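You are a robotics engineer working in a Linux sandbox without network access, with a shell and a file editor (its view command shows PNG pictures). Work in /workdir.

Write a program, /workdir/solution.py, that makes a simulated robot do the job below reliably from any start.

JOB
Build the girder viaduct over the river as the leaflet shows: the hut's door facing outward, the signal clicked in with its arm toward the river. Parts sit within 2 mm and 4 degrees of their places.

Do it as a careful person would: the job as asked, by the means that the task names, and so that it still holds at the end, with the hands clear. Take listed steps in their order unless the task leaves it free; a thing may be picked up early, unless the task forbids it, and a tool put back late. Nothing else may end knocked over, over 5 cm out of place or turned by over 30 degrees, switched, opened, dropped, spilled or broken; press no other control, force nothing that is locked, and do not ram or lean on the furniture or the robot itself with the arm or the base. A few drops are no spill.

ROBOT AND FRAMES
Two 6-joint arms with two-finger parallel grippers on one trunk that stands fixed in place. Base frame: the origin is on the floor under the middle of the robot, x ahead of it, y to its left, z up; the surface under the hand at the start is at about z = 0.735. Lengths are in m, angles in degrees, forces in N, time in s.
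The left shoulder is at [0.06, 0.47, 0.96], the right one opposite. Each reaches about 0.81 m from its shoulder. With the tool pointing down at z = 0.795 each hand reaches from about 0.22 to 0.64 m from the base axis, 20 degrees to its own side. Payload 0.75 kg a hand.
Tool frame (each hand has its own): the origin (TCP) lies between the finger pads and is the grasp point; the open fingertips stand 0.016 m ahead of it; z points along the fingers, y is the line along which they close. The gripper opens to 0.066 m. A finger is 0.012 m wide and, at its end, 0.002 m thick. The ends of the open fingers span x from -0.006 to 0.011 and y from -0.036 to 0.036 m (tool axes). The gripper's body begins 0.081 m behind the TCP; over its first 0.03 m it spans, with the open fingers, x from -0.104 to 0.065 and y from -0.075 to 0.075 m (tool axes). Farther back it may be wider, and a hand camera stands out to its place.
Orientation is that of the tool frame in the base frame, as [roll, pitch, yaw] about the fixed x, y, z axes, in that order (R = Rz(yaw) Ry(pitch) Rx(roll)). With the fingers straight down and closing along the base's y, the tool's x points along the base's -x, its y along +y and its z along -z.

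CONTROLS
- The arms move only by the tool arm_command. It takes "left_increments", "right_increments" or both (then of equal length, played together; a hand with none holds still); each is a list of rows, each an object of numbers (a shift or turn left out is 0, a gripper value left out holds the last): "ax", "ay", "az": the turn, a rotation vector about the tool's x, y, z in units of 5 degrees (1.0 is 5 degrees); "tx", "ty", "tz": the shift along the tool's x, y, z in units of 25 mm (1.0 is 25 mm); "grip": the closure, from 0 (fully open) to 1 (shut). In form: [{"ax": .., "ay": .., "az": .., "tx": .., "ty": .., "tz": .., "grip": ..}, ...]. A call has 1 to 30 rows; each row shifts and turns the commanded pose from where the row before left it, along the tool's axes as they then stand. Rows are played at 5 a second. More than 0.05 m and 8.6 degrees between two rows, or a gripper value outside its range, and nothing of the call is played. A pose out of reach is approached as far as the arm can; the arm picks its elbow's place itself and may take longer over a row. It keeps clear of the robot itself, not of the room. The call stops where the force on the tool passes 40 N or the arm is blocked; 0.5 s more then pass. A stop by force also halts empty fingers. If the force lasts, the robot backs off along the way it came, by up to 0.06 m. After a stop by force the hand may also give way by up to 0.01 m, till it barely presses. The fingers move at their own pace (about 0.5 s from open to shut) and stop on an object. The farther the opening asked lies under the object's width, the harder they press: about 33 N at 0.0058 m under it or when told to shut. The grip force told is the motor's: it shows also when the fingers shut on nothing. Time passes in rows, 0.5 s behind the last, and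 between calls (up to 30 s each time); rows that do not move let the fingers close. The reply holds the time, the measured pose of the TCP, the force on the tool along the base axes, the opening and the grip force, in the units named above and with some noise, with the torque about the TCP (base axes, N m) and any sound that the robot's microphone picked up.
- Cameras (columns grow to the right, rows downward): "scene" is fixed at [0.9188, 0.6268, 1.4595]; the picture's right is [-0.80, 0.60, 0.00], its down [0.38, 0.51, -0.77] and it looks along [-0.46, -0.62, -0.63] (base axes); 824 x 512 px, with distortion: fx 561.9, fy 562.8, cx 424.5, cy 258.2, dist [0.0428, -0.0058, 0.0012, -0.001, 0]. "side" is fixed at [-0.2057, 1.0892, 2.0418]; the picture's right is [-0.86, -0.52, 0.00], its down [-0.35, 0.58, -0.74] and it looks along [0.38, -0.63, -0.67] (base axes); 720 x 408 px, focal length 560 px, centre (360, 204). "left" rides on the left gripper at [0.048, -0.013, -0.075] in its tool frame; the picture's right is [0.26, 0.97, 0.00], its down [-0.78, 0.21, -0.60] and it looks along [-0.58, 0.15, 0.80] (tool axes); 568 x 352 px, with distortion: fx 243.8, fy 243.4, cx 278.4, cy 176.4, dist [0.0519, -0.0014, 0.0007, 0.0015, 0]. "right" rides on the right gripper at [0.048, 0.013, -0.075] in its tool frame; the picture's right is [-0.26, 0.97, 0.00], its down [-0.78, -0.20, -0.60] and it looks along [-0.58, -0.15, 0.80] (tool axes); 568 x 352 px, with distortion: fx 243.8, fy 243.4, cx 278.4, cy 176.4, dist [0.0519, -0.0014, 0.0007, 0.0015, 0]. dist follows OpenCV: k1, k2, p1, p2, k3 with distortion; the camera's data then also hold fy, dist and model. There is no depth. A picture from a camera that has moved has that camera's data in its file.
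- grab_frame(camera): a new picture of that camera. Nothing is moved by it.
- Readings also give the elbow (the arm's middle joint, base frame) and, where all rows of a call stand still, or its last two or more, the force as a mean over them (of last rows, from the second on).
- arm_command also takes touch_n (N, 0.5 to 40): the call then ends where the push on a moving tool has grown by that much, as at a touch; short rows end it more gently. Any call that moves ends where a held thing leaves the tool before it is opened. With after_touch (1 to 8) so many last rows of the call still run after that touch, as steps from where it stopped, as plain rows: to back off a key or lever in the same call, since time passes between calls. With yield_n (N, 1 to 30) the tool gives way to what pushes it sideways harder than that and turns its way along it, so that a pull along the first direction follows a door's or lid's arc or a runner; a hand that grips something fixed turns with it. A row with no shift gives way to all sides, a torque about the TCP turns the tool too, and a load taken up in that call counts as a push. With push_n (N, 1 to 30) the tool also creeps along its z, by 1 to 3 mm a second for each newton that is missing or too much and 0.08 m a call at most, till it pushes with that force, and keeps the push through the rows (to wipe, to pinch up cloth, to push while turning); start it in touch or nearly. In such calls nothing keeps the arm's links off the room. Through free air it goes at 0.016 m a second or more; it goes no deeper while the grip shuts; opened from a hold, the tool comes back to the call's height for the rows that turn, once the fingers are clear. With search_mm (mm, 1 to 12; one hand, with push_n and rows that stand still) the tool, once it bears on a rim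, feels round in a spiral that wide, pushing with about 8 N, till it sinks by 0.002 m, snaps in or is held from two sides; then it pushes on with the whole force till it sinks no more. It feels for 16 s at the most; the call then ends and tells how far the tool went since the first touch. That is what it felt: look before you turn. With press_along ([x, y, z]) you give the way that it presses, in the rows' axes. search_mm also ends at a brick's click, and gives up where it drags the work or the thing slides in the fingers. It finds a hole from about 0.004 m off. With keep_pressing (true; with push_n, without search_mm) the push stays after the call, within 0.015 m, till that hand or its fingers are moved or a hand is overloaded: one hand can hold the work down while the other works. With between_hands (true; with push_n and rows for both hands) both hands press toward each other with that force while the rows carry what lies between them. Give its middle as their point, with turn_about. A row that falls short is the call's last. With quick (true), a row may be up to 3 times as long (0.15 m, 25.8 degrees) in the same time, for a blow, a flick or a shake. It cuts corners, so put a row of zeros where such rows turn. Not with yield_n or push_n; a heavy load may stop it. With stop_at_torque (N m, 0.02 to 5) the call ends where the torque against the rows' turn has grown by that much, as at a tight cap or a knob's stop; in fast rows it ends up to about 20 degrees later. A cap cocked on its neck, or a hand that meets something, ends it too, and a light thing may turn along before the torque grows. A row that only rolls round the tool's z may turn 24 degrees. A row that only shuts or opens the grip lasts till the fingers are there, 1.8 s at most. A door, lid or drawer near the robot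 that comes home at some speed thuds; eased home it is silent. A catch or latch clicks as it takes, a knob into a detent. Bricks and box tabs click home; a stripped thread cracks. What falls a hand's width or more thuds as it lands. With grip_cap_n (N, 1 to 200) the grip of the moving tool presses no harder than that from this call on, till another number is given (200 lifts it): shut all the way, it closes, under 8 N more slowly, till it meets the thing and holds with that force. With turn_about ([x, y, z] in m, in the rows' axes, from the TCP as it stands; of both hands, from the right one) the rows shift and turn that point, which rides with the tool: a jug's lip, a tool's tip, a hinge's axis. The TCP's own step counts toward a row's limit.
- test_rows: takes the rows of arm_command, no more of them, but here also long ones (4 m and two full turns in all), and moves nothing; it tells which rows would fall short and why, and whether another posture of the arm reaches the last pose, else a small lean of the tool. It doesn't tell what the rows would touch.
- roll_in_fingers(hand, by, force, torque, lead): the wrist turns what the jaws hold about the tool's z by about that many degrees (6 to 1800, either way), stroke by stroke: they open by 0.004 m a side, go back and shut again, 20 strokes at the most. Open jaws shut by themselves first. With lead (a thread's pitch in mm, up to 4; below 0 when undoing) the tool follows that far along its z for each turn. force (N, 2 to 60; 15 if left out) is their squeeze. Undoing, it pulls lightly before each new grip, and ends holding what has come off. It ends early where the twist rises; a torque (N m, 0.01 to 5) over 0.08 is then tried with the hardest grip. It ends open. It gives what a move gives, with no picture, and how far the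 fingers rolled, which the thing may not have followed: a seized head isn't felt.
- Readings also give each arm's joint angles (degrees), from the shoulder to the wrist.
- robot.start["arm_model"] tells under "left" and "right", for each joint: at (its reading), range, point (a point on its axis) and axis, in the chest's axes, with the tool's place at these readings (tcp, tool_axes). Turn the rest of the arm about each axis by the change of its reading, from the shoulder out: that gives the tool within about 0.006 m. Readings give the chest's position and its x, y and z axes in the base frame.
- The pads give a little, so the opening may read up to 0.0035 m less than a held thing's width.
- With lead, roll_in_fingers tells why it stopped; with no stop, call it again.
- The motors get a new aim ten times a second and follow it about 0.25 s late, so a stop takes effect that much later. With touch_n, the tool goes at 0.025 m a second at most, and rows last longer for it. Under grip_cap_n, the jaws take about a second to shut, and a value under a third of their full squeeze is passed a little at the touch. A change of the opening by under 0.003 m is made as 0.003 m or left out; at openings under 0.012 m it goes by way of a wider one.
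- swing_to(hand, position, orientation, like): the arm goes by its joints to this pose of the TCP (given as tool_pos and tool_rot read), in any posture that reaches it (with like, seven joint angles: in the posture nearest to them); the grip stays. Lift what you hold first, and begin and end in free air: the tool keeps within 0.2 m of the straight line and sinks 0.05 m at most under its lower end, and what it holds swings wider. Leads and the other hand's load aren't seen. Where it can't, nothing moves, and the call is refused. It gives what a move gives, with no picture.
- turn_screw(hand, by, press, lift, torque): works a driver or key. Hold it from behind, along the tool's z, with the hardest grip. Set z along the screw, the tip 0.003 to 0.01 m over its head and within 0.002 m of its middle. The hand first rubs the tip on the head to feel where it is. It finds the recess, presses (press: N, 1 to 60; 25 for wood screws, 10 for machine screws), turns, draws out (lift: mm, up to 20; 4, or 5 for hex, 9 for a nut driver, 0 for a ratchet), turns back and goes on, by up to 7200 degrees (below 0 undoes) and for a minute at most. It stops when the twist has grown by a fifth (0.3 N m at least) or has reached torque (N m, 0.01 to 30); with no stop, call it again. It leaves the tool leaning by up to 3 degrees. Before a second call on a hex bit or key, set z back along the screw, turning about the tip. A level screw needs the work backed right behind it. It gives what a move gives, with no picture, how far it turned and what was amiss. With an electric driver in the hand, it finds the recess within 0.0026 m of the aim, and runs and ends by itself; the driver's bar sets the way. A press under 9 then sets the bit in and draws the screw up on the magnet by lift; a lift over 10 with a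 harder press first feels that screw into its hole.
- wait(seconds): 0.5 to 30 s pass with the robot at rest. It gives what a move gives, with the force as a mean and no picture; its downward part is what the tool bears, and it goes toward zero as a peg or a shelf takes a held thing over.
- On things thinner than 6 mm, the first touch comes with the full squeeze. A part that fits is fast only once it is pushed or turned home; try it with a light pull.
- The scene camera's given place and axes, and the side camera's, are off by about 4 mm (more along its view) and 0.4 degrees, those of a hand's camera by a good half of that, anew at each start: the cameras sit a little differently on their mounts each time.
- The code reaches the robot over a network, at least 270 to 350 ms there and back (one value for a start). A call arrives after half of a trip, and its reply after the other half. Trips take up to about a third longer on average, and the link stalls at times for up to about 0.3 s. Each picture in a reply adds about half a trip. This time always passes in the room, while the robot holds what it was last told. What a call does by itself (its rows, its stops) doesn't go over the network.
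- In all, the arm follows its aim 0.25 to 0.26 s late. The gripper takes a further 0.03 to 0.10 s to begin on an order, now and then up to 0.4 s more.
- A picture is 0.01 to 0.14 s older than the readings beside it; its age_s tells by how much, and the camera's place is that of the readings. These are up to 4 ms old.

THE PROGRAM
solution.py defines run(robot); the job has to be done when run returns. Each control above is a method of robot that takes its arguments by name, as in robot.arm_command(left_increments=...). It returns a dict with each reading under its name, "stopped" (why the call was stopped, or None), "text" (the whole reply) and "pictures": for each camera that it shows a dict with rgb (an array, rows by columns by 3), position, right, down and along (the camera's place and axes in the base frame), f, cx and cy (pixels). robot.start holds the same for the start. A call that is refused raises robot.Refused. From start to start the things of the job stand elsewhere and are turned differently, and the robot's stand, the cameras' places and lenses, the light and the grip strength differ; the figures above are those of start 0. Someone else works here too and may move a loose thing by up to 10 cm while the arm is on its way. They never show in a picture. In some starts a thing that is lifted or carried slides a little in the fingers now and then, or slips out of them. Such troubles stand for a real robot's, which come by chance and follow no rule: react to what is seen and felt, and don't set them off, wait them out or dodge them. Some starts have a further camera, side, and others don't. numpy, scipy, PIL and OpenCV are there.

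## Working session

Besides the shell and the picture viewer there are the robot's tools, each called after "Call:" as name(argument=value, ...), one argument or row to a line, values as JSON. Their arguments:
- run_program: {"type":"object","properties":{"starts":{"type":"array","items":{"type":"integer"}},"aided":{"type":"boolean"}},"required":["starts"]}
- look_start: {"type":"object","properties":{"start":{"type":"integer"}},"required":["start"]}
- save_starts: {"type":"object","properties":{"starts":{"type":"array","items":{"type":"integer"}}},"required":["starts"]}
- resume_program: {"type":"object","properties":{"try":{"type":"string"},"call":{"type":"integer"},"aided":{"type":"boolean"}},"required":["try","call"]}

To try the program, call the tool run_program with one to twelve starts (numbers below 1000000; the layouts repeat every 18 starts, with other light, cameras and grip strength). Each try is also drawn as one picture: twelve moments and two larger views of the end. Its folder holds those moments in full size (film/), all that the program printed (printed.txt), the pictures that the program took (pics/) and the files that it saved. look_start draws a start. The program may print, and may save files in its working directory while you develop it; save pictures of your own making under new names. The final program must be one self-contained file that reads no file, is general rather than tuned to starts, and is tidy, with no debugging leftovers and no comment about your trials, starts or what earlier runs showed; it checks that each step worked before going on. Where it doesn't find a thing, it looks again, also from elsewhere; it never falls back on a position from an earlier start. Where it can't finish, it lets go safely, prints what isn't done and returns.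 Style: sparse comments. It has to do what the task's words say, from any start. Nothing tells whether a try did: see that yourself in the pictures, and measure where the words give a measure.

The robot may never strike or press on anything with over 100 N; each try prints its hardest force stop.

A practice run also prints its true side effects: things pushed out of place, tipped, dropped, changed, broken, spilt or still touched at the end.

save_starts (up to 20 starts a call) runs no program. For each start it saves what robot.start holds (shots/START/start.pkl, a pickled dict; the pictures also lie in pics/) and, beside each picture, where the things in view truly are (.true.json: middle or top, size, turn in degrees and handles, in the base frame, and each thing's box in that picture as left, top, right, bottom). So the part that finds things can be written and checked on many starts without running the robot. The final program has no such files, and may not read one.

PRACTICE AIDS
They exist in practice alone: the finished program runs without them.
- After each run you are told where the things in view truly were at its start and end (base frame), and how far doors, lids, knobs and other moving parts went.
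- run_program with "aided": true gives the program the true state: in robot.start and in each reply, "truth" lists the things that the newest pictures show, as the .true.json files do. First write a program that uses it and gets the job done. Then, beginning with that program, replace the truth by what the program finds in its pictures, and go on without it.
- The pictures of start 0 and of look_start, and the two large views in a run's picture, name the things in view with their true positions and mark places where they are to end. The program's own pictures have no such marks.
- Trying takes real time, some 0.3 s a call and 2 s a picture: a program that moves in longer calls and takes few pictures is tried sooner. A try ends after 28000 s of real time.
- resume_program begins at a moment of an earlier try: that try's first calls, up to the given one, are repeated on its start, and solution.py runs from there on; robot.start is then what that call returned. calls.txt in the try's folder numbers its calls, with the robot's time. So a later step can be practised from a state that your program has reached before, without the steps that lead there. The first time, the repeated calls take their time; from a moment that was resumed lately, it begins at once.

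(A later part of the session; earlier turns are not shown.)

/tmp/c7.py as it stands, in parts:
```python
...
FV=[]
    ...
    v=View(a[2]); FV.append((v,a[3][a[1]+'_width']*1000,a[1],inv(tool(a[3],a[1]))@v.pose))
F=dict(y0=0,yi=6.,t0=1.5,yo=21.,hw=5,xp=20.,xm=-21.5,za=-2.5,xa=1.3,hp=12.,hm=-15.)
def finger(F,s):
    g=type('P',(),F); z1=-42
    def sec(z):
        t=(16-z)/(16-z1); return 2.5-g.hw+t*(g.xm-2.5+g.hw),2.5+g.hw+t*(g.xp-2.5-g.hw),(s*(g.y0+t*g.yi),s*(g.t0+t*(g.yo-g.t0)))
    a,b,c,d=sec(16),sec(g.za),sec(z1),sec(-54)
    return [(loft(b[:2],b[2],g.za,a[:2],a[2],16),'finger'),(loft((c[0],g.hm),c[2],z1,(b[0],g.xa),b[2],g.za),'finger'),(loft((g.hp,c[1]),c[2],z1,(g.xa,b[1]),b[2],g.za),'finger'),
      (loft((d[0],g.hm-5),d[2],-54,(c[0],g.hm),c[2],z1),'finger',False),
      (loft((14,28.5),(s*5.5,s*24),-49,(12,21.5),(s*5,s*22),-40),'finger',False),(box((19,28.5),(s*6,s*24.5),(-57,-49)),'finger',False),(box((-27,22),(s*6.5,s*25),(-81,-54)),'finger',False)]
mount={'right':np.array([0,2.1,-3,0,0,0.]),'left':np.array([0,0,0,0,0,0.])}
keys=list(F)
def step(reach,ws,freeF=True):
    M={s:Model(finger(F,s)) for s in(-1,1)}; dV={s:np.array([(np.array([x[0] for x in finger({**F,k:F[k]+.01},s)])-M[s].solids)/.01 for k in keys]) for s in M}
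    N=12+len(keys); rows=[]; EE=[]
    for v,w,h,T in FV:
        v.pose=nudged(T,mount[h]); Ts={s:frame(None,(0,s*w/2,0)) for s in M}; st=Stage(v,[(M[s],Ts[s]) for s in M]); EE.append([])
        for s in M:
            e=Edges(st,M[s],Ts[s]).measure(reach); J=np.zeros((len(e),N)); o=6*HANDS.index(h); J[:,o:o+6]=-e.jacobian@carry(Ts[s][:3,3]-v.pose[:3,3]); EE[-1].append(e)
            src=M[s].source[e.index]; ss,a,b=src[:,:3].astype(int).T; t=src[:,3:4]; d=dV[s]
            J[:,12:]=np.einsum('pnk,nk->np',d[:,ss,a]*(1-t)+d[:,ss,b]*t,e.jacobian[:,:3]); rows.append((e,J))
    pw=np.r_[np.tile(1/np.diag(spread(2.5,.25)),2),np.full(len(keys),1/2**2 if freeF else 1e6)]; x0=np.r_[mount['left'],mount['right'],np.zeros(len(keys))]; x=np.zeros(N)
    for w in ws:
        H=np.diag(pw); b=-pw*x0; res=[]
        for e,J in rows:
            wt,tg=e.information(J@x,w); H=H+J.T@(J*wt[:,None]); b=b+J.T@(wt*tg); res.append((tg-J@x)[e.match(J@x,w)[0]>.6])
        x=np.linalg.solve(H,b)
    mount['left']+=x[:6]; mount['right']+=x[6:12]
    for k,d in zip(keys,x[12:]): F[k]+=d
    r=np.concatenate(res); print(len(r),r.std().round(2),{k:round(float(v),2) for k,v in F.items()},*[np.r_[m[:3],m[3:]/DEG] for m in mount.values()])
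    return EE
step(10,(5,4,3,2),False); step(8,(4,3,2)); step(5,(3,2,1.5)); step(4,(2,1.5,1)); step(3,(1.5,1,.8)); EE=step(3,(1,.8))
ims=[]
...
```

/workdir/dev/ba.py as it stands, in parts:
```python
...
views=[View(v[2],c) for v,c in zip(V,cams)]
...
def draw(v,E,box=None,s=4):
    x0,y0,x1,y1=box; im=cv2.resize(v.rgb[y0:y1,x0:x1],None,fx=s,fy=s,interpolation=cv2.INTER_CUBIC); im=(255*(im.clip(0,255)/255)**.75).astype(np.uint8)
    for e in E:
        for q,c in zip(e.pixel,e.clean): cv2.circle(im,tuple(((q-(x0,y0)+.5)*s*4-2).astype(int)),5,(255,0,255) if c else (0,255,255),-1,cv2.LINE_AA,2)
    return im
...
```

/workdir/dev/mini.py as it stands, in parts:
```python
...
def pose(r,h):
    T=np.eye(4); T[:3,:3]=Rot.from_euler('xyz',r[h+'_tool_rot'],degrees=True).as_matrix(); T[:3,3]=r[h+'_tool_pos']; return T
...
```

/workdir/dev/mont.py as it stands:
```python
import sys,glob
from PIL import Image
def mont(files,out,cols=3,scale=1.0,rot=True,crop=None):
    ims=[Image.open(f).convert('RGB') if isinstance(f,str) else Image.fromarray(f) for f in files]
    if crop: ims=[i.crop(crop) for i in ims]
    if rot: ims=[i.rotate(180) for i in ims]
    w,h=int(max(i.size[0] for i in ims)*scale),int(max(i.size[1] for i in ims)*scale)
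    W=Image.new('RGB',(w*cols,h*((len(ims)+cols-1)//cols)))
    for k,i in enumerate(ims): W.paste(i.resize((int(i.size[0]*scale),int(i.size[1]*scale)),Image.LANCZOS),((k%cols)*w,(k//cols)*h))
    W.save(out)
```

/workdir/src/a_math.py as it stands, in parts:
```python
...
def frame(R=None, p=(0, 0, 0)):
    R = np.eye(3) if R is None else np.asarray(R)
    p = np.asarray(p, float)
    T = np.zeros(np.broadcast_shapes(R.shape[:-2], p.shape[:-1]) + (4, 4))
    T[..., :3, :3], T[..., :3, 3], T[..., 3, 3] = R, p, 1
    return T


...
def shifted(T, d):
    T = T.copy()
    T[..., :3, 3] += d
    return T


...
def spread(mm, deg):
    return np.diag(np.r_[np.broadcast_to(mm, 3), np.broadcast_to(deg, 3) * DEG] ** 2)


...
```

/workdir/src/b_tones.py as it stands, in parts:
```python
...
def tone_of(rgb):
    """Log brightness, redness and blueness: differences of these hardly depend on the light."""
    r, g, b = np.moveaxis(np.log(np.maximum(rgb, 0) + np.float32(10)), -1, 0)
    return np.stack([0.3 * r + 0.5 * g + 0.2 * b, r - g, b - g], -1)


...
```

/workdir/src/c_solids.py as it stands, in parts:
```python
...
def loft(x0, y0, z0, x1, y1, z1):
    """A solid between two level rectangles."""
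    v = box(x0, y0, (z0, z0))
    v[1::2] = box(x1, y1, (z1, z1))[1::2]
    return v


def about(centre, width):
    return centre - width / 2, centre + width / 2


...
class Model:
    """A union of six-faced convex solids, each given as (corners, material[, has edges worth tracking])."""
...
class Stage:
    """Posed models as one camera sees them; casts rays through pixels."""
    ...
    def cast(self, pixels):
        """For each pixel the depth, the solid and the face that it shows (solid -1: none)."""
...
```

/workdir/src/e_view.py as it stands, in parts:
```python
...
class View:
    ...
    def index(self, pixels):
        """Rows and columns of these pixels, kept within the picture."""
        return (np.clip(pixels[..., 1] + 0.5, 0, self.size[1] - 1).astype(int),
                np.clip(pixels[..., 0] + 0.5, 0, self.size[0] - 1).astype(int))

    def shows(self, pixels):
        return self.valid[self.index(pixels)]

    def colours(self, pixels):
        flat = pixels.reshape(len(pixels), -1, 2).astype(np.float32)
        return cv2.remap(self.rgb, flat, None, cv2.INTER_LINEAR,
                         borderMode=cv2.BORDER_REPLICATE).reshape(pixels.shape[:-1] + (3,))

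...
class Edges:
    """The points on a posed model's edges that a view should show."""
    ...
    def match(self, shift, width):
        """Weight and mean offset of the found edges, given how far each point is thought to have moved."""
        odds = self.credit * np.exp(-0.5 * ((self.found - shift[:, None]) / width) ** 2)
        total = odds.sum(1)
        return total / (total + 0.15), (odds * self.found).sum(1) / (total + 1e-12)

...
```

```bash
cd /workdir/dev; python3 - <<'E'
s=open('/tmp/c7.py').read()
s=s.replace("mount={'right':np.array([0,2.1,-3,0,0,0.]),'left':np.array([0,0,0,0,0,0.])}","mount={h:pickle.load(open(f'/tmp/arm_{h}.pkl','rb'))[3][6:12]*[1,1,1,DEG,DEG,DEG] for h in HANDS}; m0={h:m.copy() for h,m in mount.items()}")
s=s.replace("spread(2.5,.25)","spread(.3,.05)").replace("x0=np.r_[mount['left'],mount['right'],","x0=np.r_[mount['left']-m0['left'],mount['right']-m0['right'],")
s=s.replace("F=dict(y0=0,","F=dict(xc=2.5,zt=16,y0=0,").replace("2.5-g.hw","g.xc-g.hw").replace("2.5+g.hw+","g.xc+g.hw+").replace("-2.5+g.hw","-g.xc+g.hw").replace("g.xp-2.5-g.hw","g.xp-g.xc-g.hw").replace("a[2],16)","a[2],g.zt)").replace("sec(16)","sec(g.zt)")
s=s.replace("step(10,(5,4,3,2),False); step(8,(4,3,2));","step(10,(5,4,3,2)); step(8,(4,3,2));")
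s=s[:s.index("ims=[]")]+'''
for i in (0,2,6,8):
  for s,e in zip((-1,1),EE[i]):
    w,t=e.match(np.zeros(len(e)),1.5)
    print(FV[i][2],FV[i][1],s,' | '.join(f"{l}: "+' '.join(f'{np.average(a,weights=b+1e-9):.1f}' for a,b in zip(np.array_split(t[e.line==l],3),np.array_split(w[e.line==l],3))) for l in np.unique(e.line) if (w[e.line==l]>.5).sum()>=3))
'''
open('/tmp/c7b.py','w').write(s)
E
python3 /tmp/c7b.py
```

```text
2271 1.1 {'xc': 3.38, 'zt': 15.79, 'y0': 0.24, 'yi': 6.03, 't0': 4.46, 'yo': 19.96, 'hw': 4.67, 'xp': 20.05, 'xm': -23.09, 'za': -4.6, 'xa': 1.84, 'hp': 10.52, 'hm': -13.47} [ 0.84 -0.26  0.15  0.   -0.1   0.05] [ 1.98  2.28 -3.69  0.1  -0.02 -0.19]
2458 0.98 {'xc': 2.94, 'zt': 16.66, 'y0': 0.62, 'yi': 5.65, 't0': 5.56, 'yo': 19.81, 'hw': 5.03, 'xp': 20.15, 'xm': -23.13, 'za': -5.87, 'xa': 2.06, 'hp': 10.16, 'hm': -13.18} [ 0.97 -0.27  0.29 -0.   -0.09  0.07] [ 1.85  2.43 -3.77  0.09 -0.04 -0.15]
2494 0.66 {'xc': 3.16, 'zt': 16.57, 'y0': 0.44, 'yi': 5.93, 't0': 5.24, 'yo': 20.14, 'hw': 5.03, 'xp': 20.15, 'xm': -23.38, 'za': -6.18, 'xa': 2.32, 'hp': 10.12, 'hm': -13.53} [ 1.   -0.37  0.48 -0.01 -0.09  0.07] [ 1.82  2.51 -3.7   0.1  -0.03 -0.12]
2197 0.49 {'xc': 3.49, 'zt': 16.16, 'y0': 0.15, 'yi': 6.19, 't0': 4.62, 'yo': 20.29, 'hw': 4.96, 'xp': 20.09, 'xm': -23.32, 'za': -6.25, 'xa': 2.77, 'hp': 10.07, 'hm': -13.63} [ 0.99 -0.39  0.45 -0.03 -0.07  0.1 ] [ 1.81  2.49 -3.66  0.08 -0.04 -0.1 ]
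2055 0.42 {'xc': 3.64, 'zt': 16.1, 'y0': 0.06, 'yi': 6.24, 't0': 4.19, 'yo': 20.4, 'hw': 4.96, 'xp': 20.07, 'xm': -23.24, 'za': -6.05, 'xa': 3.11, 'hp': 10.06, 'hm': -13.69} [ 0.98 -0.43  0.5  -0.05 -0.06  0.1 ] [ 1.83  2.46 -3.66  0.06 -0.05 -0.1 ]
2054 0.42 {'xc': 3.68, 'zt': 16.1, 'y0': 0.05, 'yi': 6.24, 't0': 3.92, 'yo': 20.46, 'hw': 4.99, 'xp': 20.06, 'xm': -23.2, 'za': -6.04, 'xa': 3.2, 'hp': 10.08, 'hm': -13.7} [ 0.99 -0.41  0.51 -0.06 -0.07  0.12] [ 1.82  2.45 -3.65  0.05 -0.04 -0.1 ]
right 66.0 -1 3: -0.5 -0.5 -0.8 | 4: -0.5 -0.6 -0.4 | 5: -0.9 -0.6 0.4 | 7: -0.1 0.9 -0.4 | 9: -0.9 -0.5 0.2 | 10: 0.1 -0.3 0.1 | 12: -0.2 0.1 -0.1 | 16: -0.6 -0.6 -0.3 | 18: 0.3 -0.4 -0.7 | 19: -0.0 0.1 0.2
right 66.0 1 0: -0.3 -0.4 -0.2 | 2: -0.2 -0.2 -0.2 | 5: 0.6 0.4 -0.4 | 7: 0.4 -0.2 -0.6 | 8: -0.5 -0.4 -0.1 | 10: -0.3 -0.3 0.0 | 12: 0.1 0.2 -0.2 | 13: -0.1 0.2 0.0 | 18: -0.1 0.2 0.1 | 19: 0.1 0.1 0.1
right 32.9 -1 3: 0.1 -0.1 -0.2 | 4: -0.2 0.1 0.1 | 5: -0.5 0.1 0.3 | 7: 0.1 -0.3 0.4 | 9: 0.3 -0.0 0.2 | 10: 0.2 -0.2 0.0 | 12: -0.1 -0.1 -0.0 | 16: 0.1 0.2 -0.2 | 18: -0.0 0.3 -0.7 | 19: 0.3 0.2 0.2
right 32.9 1 5: 0.3 0.3 0.5 | 7: 0.5 0.2 -0.3 | 8: -0.5 -0.7 0.0 | 10: 0.3 0.7 0.7 | 13: 0.4 0.5 0.7 | 18: 0.2 -0.0 -0.0 | 19: -0.2 -0.1 -0.1
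left 66.0 -1 3: -0.0 -0.1 -0.1 | 4: -0.2 -0.0 -0.5 | 5: -1.1 0.0 1.0 | 7: -0.0 -0.0 -1.1 | 9: 0.3 0.2 -0.0 | 10: -0.4 0.2 -0.0 | 12: 0.2 0.3 -0.7 | 16: 0.1 0.3 -0.2 | 18: 0.1 0.1 -0.4 | 19: 0.1 0.2 -0.0
left 66.0 1 0: -0.0 0.0 0.1 | 2: -0.3 -0.1 -0.4 | 5: -0.2 -0.4 -0.1 | 7: 0.9 0.5 -0.6 | 8: 0.2 0.2 0.1 | 10: 0.1 -0.4 0.6 | 12: 0.2 -0.1 -0.4 | 13: 0.0 0.3 0.0 | 18: -0.5 -0.5 -0.2 | 19: -0.2 -0.2 1.2
left 32.9 -1 3: -0.1 -0.1 -0.2 | 5: -0.8 -0.8 0.4 | 9: 0.4 0.1 0.0 | 12: 0.0 -0.0 0.1 | 16: -0.4 0.1 -0.6 | 18: 0.0 0.1 -0.1 | 19: 0.0 0.2 -0.3
left 32.9 1 0: 0.1 0.1 0.0 | 2: -0.4 -0.3 0.0 | 5: 0.3 0.1 0.4 | 7: 1.1 0.3 -0.2 | 8: 0.2 0.2 0.2 | 10: 0.3 -0.3 0.4 | 12: -0.0 -0.1 0.3 | 13: 0.2 0.1 0.2 | 18: 0.2 -0.0 0.2 | 19: -0.1 -0.1 0.2
```

```bash
cd /workdir
cat > src/d_parts.py <<'E'


# ---------------------------------------------------------------- the kit

MAT, TABLE = 744.0, 735.0
SIDES = (-1, 1)
GAUGE = 14  # girders, slots and pin holes lie this far from the middle line
POCKETS = {  # middle, rim height and size, in the river scene's frame
    "hut": ((-158, -47, 36), (30.5, 20.5)), "near abutment": ((-158, 0, 36), (38.5, 52.5)),
    "tall pier": ((-62, 0, 10), (22.5, 46.5)), "low pier": ((62, 0, 26), (22.5, 46.5)),
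    "signal": ((158, -47, 36), (14.5, 14.5)), "far abutment": ((158, 0, 36), (38.5, 52.5)),
}
POCKET_DEPTH = 6


def river_scene():
    profile = [(-186, 36), (-128, 36), (-92, 10), (14, 10), (42, 26), (90, 26), (128, 36), (186, 36)]
    pieces = [(box(372, 124, (0, 4)), "black")]
    for (x0, z0), (x1, z1) in zip(profile, profile[1:]):
        skin, y = "water" if z0 == z1 == 10 else "grass", -62
        for (u, v, _), (length, width) in POCKETS.values():
            if x0 < u < x1:
                xs, ys = about(u, length), about(v, width)
                pieces += [(box((x0, x1), (y, ys[0]), (4, z0)), skin), (box((x0, xs[0]), ys, (4, z0)), skin),
                           (box((xs[1], x1), ys, (4, z0)), skin),
                           (box(xs, ys, (3, z0 - POCKET_DEPTH + 0.1)), "mud" if skin == "water" else "plaster")]
                y = ys[1]
        rest = box((x0, x1), (y, 62), (4, z0))
        rest[5::2, 2] = z1
        pieces.append((rest, skin))
    for x, y, z, r in ((-166, 52, 36, 6.5), (-112, 50, 24, 6), (-120, -47, 30, 5), (30, -50, 19, 5.5),
                       (108, 52, 31, 7), (150, 50, 36, 6.5)):
        pieces.append((loft(about(x, 2.2 * r), about(y, 2.2 * r), z - 3, about(x, 1.3 * r), about(y, 1.3 * r), z + 1.5 * r),
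                       "bush", False))
    return pieces


def rim(x, y, length, width, height):
    return [piece for s in SIDES for piece in (
        (box(about(x, length + 7), about(y + s * (width / 2 + 1.75), 3.5), (0, height)), "wood"),
        (box(about(x + s * (length / 2 + 1.75), 3.5), about(y, width), (0, height)), "wood"))]


def baseboard():
    """The mat with its holders and cleats, in the river scene's frame."""
    pieces = [(box(760, (-205, 315), (TABLE - MAT, -1)), "wood"), (box(752, (-201, 311), (-1, 0)), "mat")]
    for x, length in ((-140, 87), (0, 122), (140, 87)):
        pieces += rim(x, -160, length + 2.4, 10.4, 4) + rim(x, -112, length + 2.4, 10.4, 4)
    for s in SIDES:
        pieces += [(box(224, about(s * 66.5, 8), (0, 5)), "wood"), (box(about(s * 190.5, 8), 68, (0, 5)), "wood")]
    return pieces + rim(-240, -65, 16.4, 16.4, 6)


def leaflet():
    return [(loft(420, (116, 119), 0, 420, (281, 284), 246), "card")]


def pier(height):
    seat = height - 6
    pieces = [(box(21.8, 45.8, (0, 9)), "stone"), (loft(20.6, 44.6, 9, 18.4, 42.4, seat - 5), "stone"),
              (box(28, 52, (seat - 5, seat)), "cap"), (box(28, 19, (seat, height)), "cap")]
    for s in SIDES:
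        pieces += [(box(28, (s * 18.5, s * 26), (seat, height)), "cap"),
                   (box(1.2, about(s * GAUGE, 9), (seat, height - 1)), "cap")]
    return pieces


def abutment():
    """Its step faces along x."""
    pieces = [(box(38, 52, (0, 40)), "stone"), (box((-19, 7), 52, (40, 66)), "stone"), (box((7, 19), 19, (40, 46)), "stone")]
    for s in SIDES:
        pieces += [(box((7, 19), (s * 18.5, s * 26), (40, 46)), "stone"), (box((-19, 7), (s * 21, s * 26), (66, 72)), "cap"),
                   (box(about(4 * s - 6, 3), 30, (66, 67.3)), "sleeper"),
                   (box((-19, 7), about(s * 8.75, 1), (67.3, 69.5)), "rail", False)]
    return pieces


def girder(length, paint):
    return [(box(length, 8, (0, 20)), paint), (box(2.8, 2.8, (20, 26)), paint)]


def deck(length, sleepers):
    pieces = [(box(length, 40, (0, 6)), "ballast")]
    for s in SIDES:
        pieces += [(box(length, (s * 20, s * 22), (0, 12)), "iron"), (box(4.8, about(s * GAUGE, 4.8), (-0.05, 6.05)), "black"),
                   (box(length, about(s * 8.75, 1), (7.2, 9.5)), "rail", False)]
    return pieces + [(box(about(8.0 * (k - (sleepers - 1) / 2), 3), 30, (6, 7.2)), "sleeper") for k in range(sleepers)]


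def hut():
    """Its door faces along -y."""
    return [(box(30, 20, (0, 30)), "brick"), (loft(32, 22, 30, 32, 0.05, 38), "slate"),
            (box(about(10, 4), about(3, 4), (33, 43)), "brick"), (box((-11, -2), (-10.3, -10), (6, 27.5)), "door"),
            (box((2.7, 12.3), (-10.3, -10), (15, 26.4)), "white"), (box((3.9, 11.1), (-10.4, -10), (16.2, 25.2)), "slate", False)]


def signal():
    """Its arm points along -x."""
    return [(box(14, 14, (0, 21.4)), "black"), (box(4.5, 4.5, (21.4, 104)), "white"), (box(3.5, 3.5, (104, 108)), "black", False),
            (box((-22, 7), (-3.4, -2.2), (96, 102)), "red")]


def finger(side):
    """One finger of a shut gripper, in the tool's frame."""
    def section(z):
        t = (16 - z) / 58
        return -1.6 - 21.6 * t, 8.4 + 11.6 * t, (side * 6.24 * t, side * (3.5 + 17 * t))

    tip, fork, waist, root = (section(z) for z in (16, -6, -42, -54))
    solids = [loft(fork[:2], fork[2], -6, tip[:2], tip[2], 16),
              loft((waist[0], -13.7), waist[2], -42, (fork[0], 3.1), fork[2], -6),
              loft((10, waist[1]), waist[2], -42, (3.1, fork[1]), fork[2], -6),
              loft((root[0], -19), root[2], -54, (waist[0], -13.7), waist[2], -42),
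              loft((15, 29), (side * 6, side * 25), -50, (10, 21.5), (side * 5.5, side * 21.5), -41),
              box((19, 29), (side * 6.5, side * 25.5), (-58, -50)), box((-28, 22), (side * 7, side * 26), (-81, -54))]
    return [(solid, "finger", k < 3) for k, solid in enumerate(solids)]
E
cd dev; cat > /tmp/c10.py <<'E'
exec(open('/workdir/dev/ba.py').read()); exec(open('/workdir/src/d_parts.py').read())
M=dict(river=river_scene(),board=baseboard(),leaf=leaflet(),tall=pier(72),low=pier(56),abut=abutment(),lgird=girder(122,'red'),sgird=girder(87,'blue'),ldeck=deck(123,14),sdeck=deck(87,10),hut=hut(),signal=signal())
M={k:Model(v) for k,v in M.items()}
names=names+['leaf']; poses=[shifted(T,(0,0,-.25)) for T in poses]; poses[1]=poses[0]; poses.append(poses[0])
acc={}
rng=np.random.default_rng(0)
for i in range(0,95):
    if i in(29,32,33,34,35,36,60,71,76,83,94): continue
    v=views[i]; st=Stage(v,[(M[n],T) for n,T in zip(names,poses)]); q=rng.random((7000,2))*v.size; q=q[v.shows(q)]
    d,s,f=st.cast(q); same=np.ones(len(q),bool)
    for o in((2,0),(-2,0),(0,2),(0,-2)): a=st.cast(q+o); same&=(a[1]==s)&(a[2]==f)
    t=tone_of(v.colours(q)); m=st.material[s]; up=st.normals[s,f]@v.pose[2,:3]
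    ref=same&(m==0)
    if ref.sum()<100: continue
    t=t-np.median(t[ref],0)
    for k in np.unique(m[same&(s>=0)]):
        for u,sel in(('top',up>.6),('side',abs(up)<.3)):
            j=same&(m==k)&sel
            if j.sum()>2: acc.setdefault((MATERIALS[k],u),[]).append(np.median(t[j],0))
for k in sorted(acc):
    a=np.array(acc[k]); med=np.median(a,0); l=med+TONES[0]; g=l[0]-.3*l[1]-.2*l[2]
    print(k,len(a),med,(np.percentile(a,84,0)-np.percentile(a,16,0))/2,'rgb',(np.exp([g+l[1],g,g+l[2]])-10).round(), 'guess',TONES[MATERIALS.index(k[0])]-TONES[0])
ims=[]
for i in (7,22,43,50,58,81,88,67,86):
    v=views[i]; st=Stage(v,[(M[n],T) for n,T in zip(names,poses)]); ims.append(draw(v,[Edges(st,M[n],T) for n,T in zip(names,poses)],(0,0,568,352),1))
mont(ims,'/workdir/dev/a.png',3)
E
python3 /tmp/c10.py
```

```text
('ballast', 'side') 5 [-0.56  0.05 -0.09] [0.16 0.01 0.02] rgb [73. 72. 68.] guess [-0.2   0.07 -0.12]
('ballast', 'top') 28 [-0.3   0.06 -0.08] [0.12 0.   0.  ] rgb [98. 96. 92.] guess [-0.2   0.07 -0.12]
('black', 'side') 19 [-1.54  0.09 -0.1 ] [0.22 0.03 0.03] rgb [22. 21. 19.] guess [-1.15  0.04 -0.03]
('black', 'top') 6 [-1.35  0.04 -0.07] [0.3  0.03 0.05] rgb [28. 27. 26.] guess [-1.15  0.04 -0.03]
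('blue', 'side') 58 [-0.89 -0.08  0.04] [0.43 0.02 0.02] rgb [44. 50. 55.] guess [-0.22 -0.15  0.06]
('blue', 'top') 53 [-0.06 -0.09  0.04] [0.09 0.01 0.  ] rgb [111. 127. 140.] guess [-0.22 -0.15  0.06]
('brick', 'side') 17 [-0.9   0.55 -0.24] [0.2  0.02 0.03] rgb [77. 42. 33.] guess [-0.47  0.72 -0.28]
('bush', 'side') 34 [-0.74 -0.2  -0.55] [0.22 0.01 0.03] rgb [54. 71. 39.] guess [-0.6  -0.27 -0.72]
('bush', 'top') 18 [-0.25 -0.2  -0.49] [0.08 0.02 0.03] rgb [ 93. 121.  74.] guess [-0.6  -0.27 -0.72]
('cap', 'side') 32 [-0.4   0.08 -0.22] [0.2  0.02 0.03] rgb [92. 88. 73.] guess [ 0.21  0.08 -0.2 ]
('cap', 'top') 32 [ 0.25  0.06 -0.14] [0.04 0.   0.  ] rgb [180. 175. 160.] guess [ 0.21  0.08 -0.2 ]
('door', 'side') 3 [-0.97 -0.3  -0.32] [0.03 0.03 0.03] rgb [35. 53. 38.] guess [-0.69 -0.46 -0.45]
('grass', 'side') 57 [-0.99 -0.08 -0.59] [0.11 0.02 0.03] rgb [45. 51. 26.] guess [-0.19 -0.17 -0.87]
('grass', 'top') 63 [-0.12 -0.11 -0.58] [0.09 0.01 0.01] rgb [118. 138.  77.] guess [-0.19 -0.17 -0.87]
('iron', 'side') 30 [-1.08 -0.02 -0.01] [0.28 0.02 0.03] rgb [37. 39. 41.] guess [-0.77 -0.04  0.02]
('iron', 'top') 8 [-0.69 -0.02  0.  ] [0.04 0.01 0.01] rgb [58. 62. 66.] guess [-0.77 -0.04  0.02]
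('mat', 'top') 84 [0. 0. 0.] [0. 0. 0.] rgb [128. 133. 140.] guess [0. 0. 0.]
('mud', 'top') 20 [-0.71  0.12 -0.1 ] [0.09 0.01 0.01] rgb [66. 59. 56.] guess [-0.64  0.14 -0.1 ]
('plaster', 'top') 47 [ 0.39  0.05 -0.09] [0.08 0.   0.  ] rgb [204. 201. 193.] guess [ 0.39  0.04 -0.11]
('red', 'side') 38 [-1.08  0.71 -0.25] [0.37 0.03 0.02] rgb [71. 31. 24.] guess [-0.48  0.89 -0.3 ]
('red', 'top') 28 [-0.26  0.71 -0.26] [0.08 0.03 0.03] rgb [175.  84.  66.] guess [-0.48  0.89 -0.3 ]
('slate', 'side') 3 [-1.19  0.02 -0.17] [0.09 0.04 0.05] rgb [34. 35. 30.] guess [-0.57 -0.01 -0.05]
('slate', 'top') 18 [-0.6  -0.02 -0.04] [0.1  0.01 0.01] rgb [65. 69. 70.] guess [-0.57 -0.01 -0.05]
('sleeper', 'top') 15 [-0.82  0.16 -0.12] [0.07 0.01 0.01] rgb [60. 51. 47.] guess [-0.72  0.17 -0.14]
('stone', 'side') 68 [-0.54  0.1  -0.24] [0.23 0.01 0.02] rgb [80. 75. 60.] guess [-0.01  0.13 -0.31]
('stone', 'top') 7 [-0.26  0.08 -0.2 ] [0.06 0.01 0.  ] rgb [107. 102.  86.] guess [-0.01  0.13 -0.31]
('water', 'side') 13 [-1.34 -0.12 -0.1 ] [0.1  0.19 0.09] rgb [24. 29. 27.] guess [-0.36 -0.53  0.09]
('water', 'top') 50 [-0.24 -0.34  0.03] [0.14 0.08 0.02] rgb [ 75. 114. 125.] guess [-0.36 -0.53  0.09]
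('white', 'side') 10 [-0.06  0.04 -0.07] [0.13 0.01 0.01] rgb [126. 125. 122.] guess [ 0.44  0.04 -0.08]
('wood', 'side') 35 [-1.03  0.25 -0.4 ] [0.3  0.03 0.05] rgb [54. 41. 26.] guess [-0.12  0.35 -0.57]
('wood', 'top') 76 [-0.26  0.25 -0.37] [0.22 0.05 0.06] rgb [127. 100.  70.] guess [-0.12  0.35 -0.57]
```

View /workdir/dev/a.png

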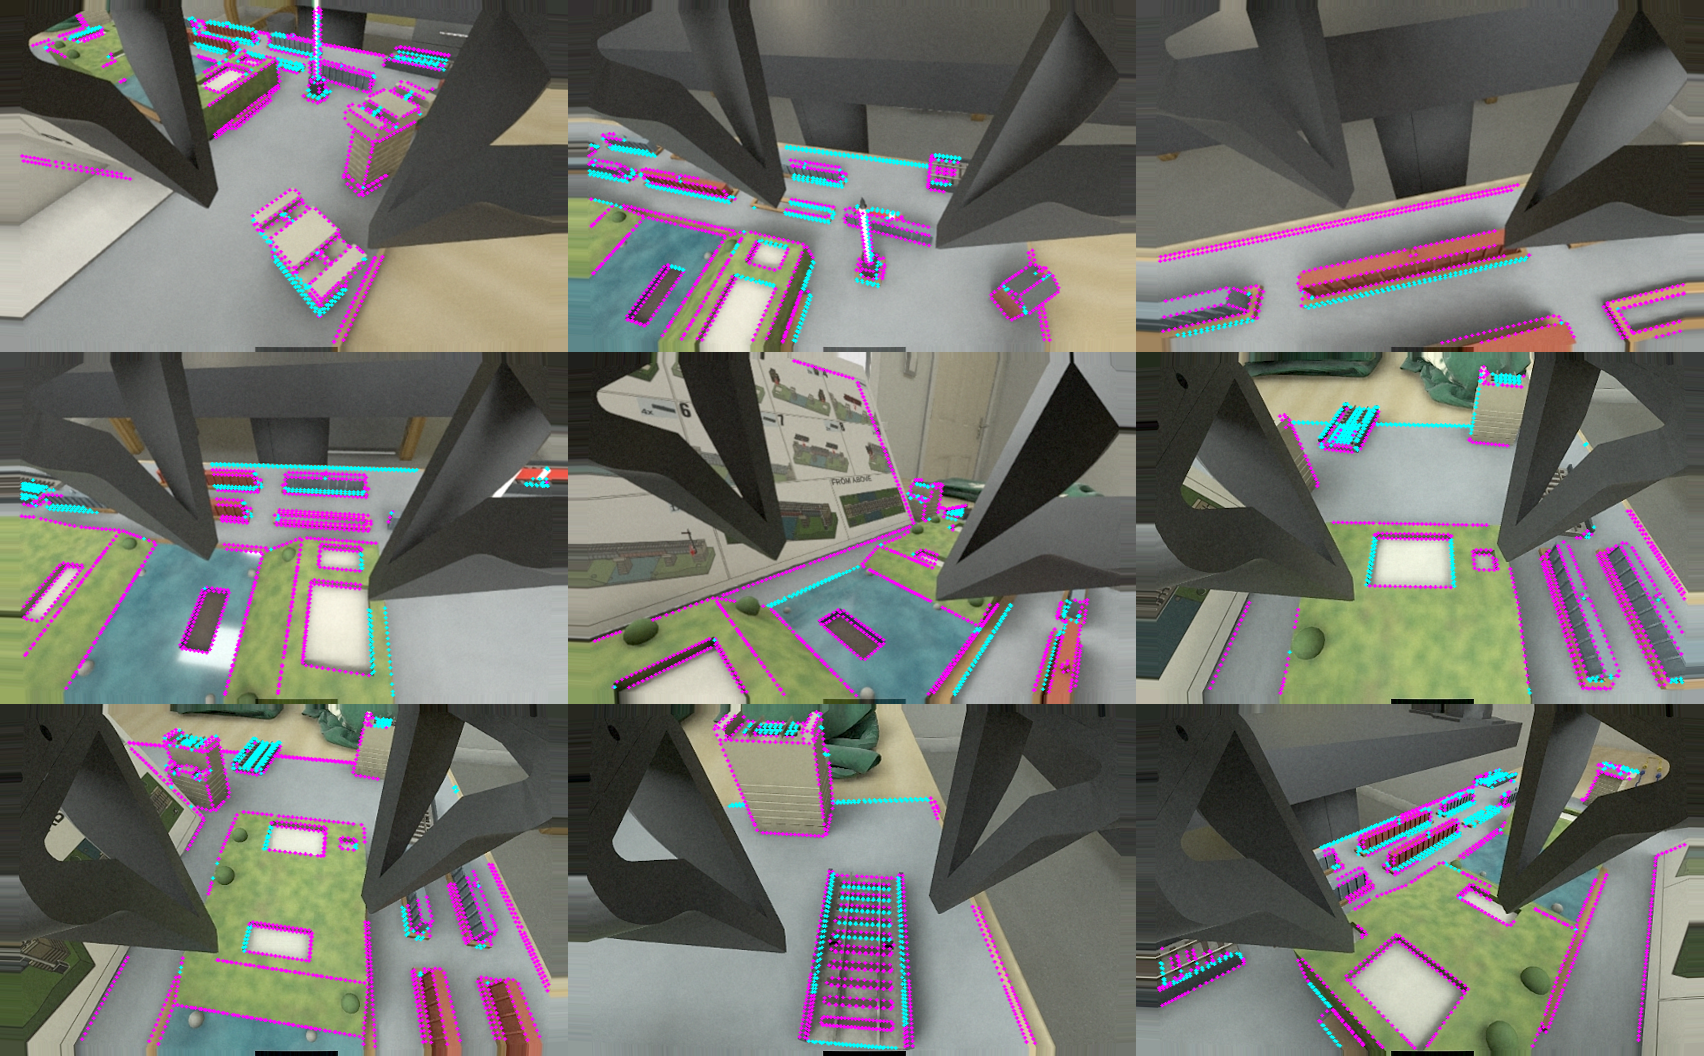

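```bash
cd /workdir; python3 - <<'E'
import pickle,numpy as np
for s in range(18):
    d=pickle.load(open(f'shots/{s}/start.pkl','rb'))
    if s==0:
        print([k for k in d]); print(d['arm_model']['left']); print({k:v for k,v in d['pictures']['left'].items() if k!='rgb'})
    print(s,d['chest position'],d['left_tool_pos'],d['right_tool_pos'],d['left_tool_rot'],list(d['pictures']),np.round(d['pictures']['scene']['position'],2), round(d['pictures']['scene']['f']), round(d['pictures']['left']['f']))
E
python3 - <<'E'
import pickle,sys
sys.path.insert(0,'/workdir/dev')
from mont import mont
d=pickle.load(open('/workdir/runs/006_start8/exp.pkl','rb'))
s=[x for x in d if x[0]=='shape']; print(len(s),[ (x[1],x[5] if len(x)>5 else None) for x in s])
mont([x[2]['rgb'] for x in s],'/workdir/dev/a.png',3)
E
```

```text
['stopped', 'text', 'clock', 'left_tool_pos', 'left_tool_rot', 'left_contact_force', 'left_torque', 'left_width', 'left_grip_force', 'left_joint angles', 'left_elbow', 'right_tool_pos', 'right_tool_rot', 'right_contact_force', 'right_torque', 'right_width', 'right_grip_force', 'right_joint angles', 'right_elbow', 'chest position', 'chest axes', 'pictures', 'arm_model']
{'at': [55.45, 32.68, 0.0, 60.96, 0.05, 87.33, 55.1], 'range': [[-175.0, 175.0], [-104.0, 70.0], [0.0, 0.0], [2.0, 178.0], [-175.0, 175.0], [-105.0, 126.0], [-175.0, 175.0]], 'point': [[0.06, 0.47, -0.048], [0.06, 0.47, 0.0], [0.06, 0.47, 0.0], [0.1803, 0.2953, 0.2204], [0.2935, 0.1309, 0.2077], [0.3501, 0.0487, 0.2013], [0.349, 0.0501, 0.0966]], 'axis': [[0.0, 0.0, -1.0], [0.8237, 0.5671, 0.0], [0.0, 0.0, 0.0], [0.8237, 0.5671, 0.0], [-0.5659, 0.822, 0.0635], [0.8236, 0.5671, -0.0009], [0.0104, -0.0135, 0.9999]], 'slides': [False, False, False, False, False, False, False], 'tcp': [0.3481, 0.0514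, 0.0016], 'tool_axes': [[-0.9999, 0.0052, 0.0096], [0.0053, 0.9999, 0.0134], [-0.0096, 0.0135, -0.9999]]}
{'position': array([0.3014, 0.0382, 1.0374]), 'right': array([-0.2508,  0.9679,  0.0161]), 'down': array([0.7826, 0.1929, 0.5919]), 'along': array([ 0.5698,  0.1611, -0.8059]), 'f': 243.8, 'cx': 278.4, 'cy': 176.4, 'fy': 243.4, 'dist': array([ 0.0519, -0.0014,  0.0007,  0.0015,  0.    ]), 'model': 'radial', 'age_s': 0.038}
0 [-0.0, -0.0, 0.9599] [0.3481, 0.0513, 0.9615] [0.3839, -0.3556, 1.0622] [179.2, -0.6, 179.7] ['scene', 'right', 'left', 'side'] [0.92 0.63 1.46] 562 244
1 [0.0, -0.0, 0.96] [0.2863, 0.0317, 1.0562] [0.3707, -0.2824, 1.0467] [179.1, -0.5, 179.8] ['scene', 'right', 'left', 'side'] [ 0.05 -0.68  1.95] 667 244
2 [-0.0, 0.0003, 0.96] [0.2756, 0.0863, 1.0562] [0.3698, -0.1933, 1.0341] [179.1, -0.5, 179.9] ['scene', 'right', 'left', 'side'] [0.1  0.62 1.58] 508 244
3 [-0.0001, 0.0, 0.9599] [0.3481, 0.0518, 0.9613] [0.3628, -0.2744, 1.0033] [179.1, -0.6, 179.8] ['scene', 'right', 'left', 'side'] [0.95 0.21 1.64] 662 244
4 [0.0001, -0.0001, 0.96] [0.2826, 0.0583, 1.0508] [0.3482, -0.2305, 1.0767] [179.2, -0.4, 179.8] ['scene', 'right', 'left', 'side'] [0.14 0.75 1.51] 509 244
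5 [0.0, 0.0001, 0.9599] [0.3315, 0.1215, 0.9905] [0.343, -0.2385, 1.0755] [179.3, -0.5, 179.9] ['scene', 'right', 'left', 'side'] [ 0.93 -0.48  1.51] 523 244
6 [0.0, 0.0001, 0.9601] [0.3272, 0.133, 0.9991] [0.2739, -0.0913, 1.073] [179.2, -0.6, 179.9] ['scene', 'right', 'left', 'side'] [0.15 0.9  1.41] 510 244
7 [-0.0001, 0.0, 0.96] [0.2841, 0.0491, 1.0405] [0.3698, -0.2907, 1.0493] [179.1, -0.5, 179.7] ['scene', 'right', 'left', 'side'] [0.15 0.81 1.42] 548 244
8 [-0.0001, 0.0001, 0.9601] [0.3514, 0.0055, 0.9609] [0.3241, -0.3138, 1.0012] [179.1, -0.6, 179.7] ['scene', 'right', 'left', 'side'] [0.82 0.63 1.38] 565 244
9 [0.0, 0.0001, 0.9599] [0.3425, 0.0846, 1.003] [0.3702, -0.3121, 1.0347] [179.2, -0.5, 179.7] ['scene', 'right', 'left', 'side'] [ 0.8  -0.58  1.51] 500 244
10 [0.0001, -0.0002, 0.96] [0.3476, 0.0549, 1.0151] [0.4349, -0.3568, 1.0215] [179.3, -0.7, 179.7] ['scene', 'right', 'left', 'side'] [0.82 0.62 1.58] 467 244
11 [0.0001, -0.0, 0.9598] [0.3547, 0.2205, 1.0256] [0.3335, -0.1139, 0.9959] [179.4, -0.6, 179.9] ['scene', 'right', 'left', 'side'] [0.04 0.88 1.38] 602 244
12 [0.0001, 0.0, 0.9602] [0.3181, 0.1536, 1.059] [0.3305, -0.1219, 0.9942] [179.3, -0.6, 179.9] ['scene', 'right', 'left', 'side'] [0.94 0.16 1.69] 608 244
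13 [-0.0001, 0.0001, 0.96] [0.3413, 0.0891, 1.0282] [0.3429, -0.2386, 0.998] [179.1, -0.6, 179.9] ['scene', 'right', 'left', 'side'] [0.68 0.54 1.73] 512 244
14 [0.0, -0.0001, 0.9601] [0.4295, 0.2502, 0.995] [0.3302, -0.1231, 1.0058] [179.5, -0.8, 179.9] ['scene', 'right', 'left', 'side'] [ 0.9  -0.4   1.53] 471 244
15 [0.0001, 0.0001, 0.9601] [0.285, 0.0439, 1.0513] [0.3656, -0.3032, 0.9952] [179.2, -0.4, 179.8] ['scene', 'right', 'left', 'side'] [ 0.89 -0.64  1.96] 625 244
16 [-0.0001, -0.0001, 0.9599] [0.3515, -0.0173, 0.9603] [0.3168, -0.3582, 1.0507] [179.1, -0.5, 179.7] ['scene', 'right', 'left', 'side'] [ 0.89 -0.41  1.65] 545 244
17 [0.0001, -0.0001, 0.96] [0.3264, 0.1349, 1.0531] [0.3182, -0.1531, 1.0367] [179.3, -0.6, 179.8] ['scene', 'right', 'left', 'side'] [0.02 1.13 1.59] 690 244
6 [('right', None), ('right', None), ('right', None), ('right', None), ('right', None), ('right', None)]
```

```bash
cd /workdir; ls src dev; python3 - <<'E'
import pickle
d=pickle.load(open('/workdir/shots/0/start.pkl','rb')); print(d['text'][:1500])
E
```

```text
dev:
a.png
b.png
ba.pkl
ba.py
cad.py
kin.py
m0.png
m1.png
m2.png
mask.png
mini.py
mont.py
ortho.py
sfm.pkl
sfm.py
show.py

src:
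a_math.py
b_tones.py
c_solids.py
d_parts.py
e_view.py
clock: 0.0
left_tool_pos: [0.3481, 0.0513, 0.9615]
left_tool_rot: [179.2, -0.6, 179.7]
left_contact_force: [-0.5, 0.2, -0.7]
left_torque: [0.03, -0.01, 0.01]
left_width: 0.066
left_grip_force: 0.0
left_joint angles: [55.5, 32.7, 0.0, 61.0, 0.1, 87.3, 55.1]
left_elbow: [0.1798, 0.295, 1.18]
right_tool_pos: [0.3839, -0.3556, 1.0622]
right_tool_rot: [-180.0, -0.7, -179.9]
right_contact_force: [-0.5, 0.0, -0.8]
right_torque: [0.03, -0.02, -0.02]
right_width: 0.066
right_grip_force: 0.0
right_joint angles: [19.3, -2.6, 0.0, 92.7, 0.2, 90.6, 19.1]
right_elbow: [0.103, -0.455, 1.262]
chest position: [-0.0, -0.0, 0.9599]
chest axes: [[1.0, 0.0, 0.0], [0.0, 1.0, 0.0], [0.0, 0.0, 1.0]]
```

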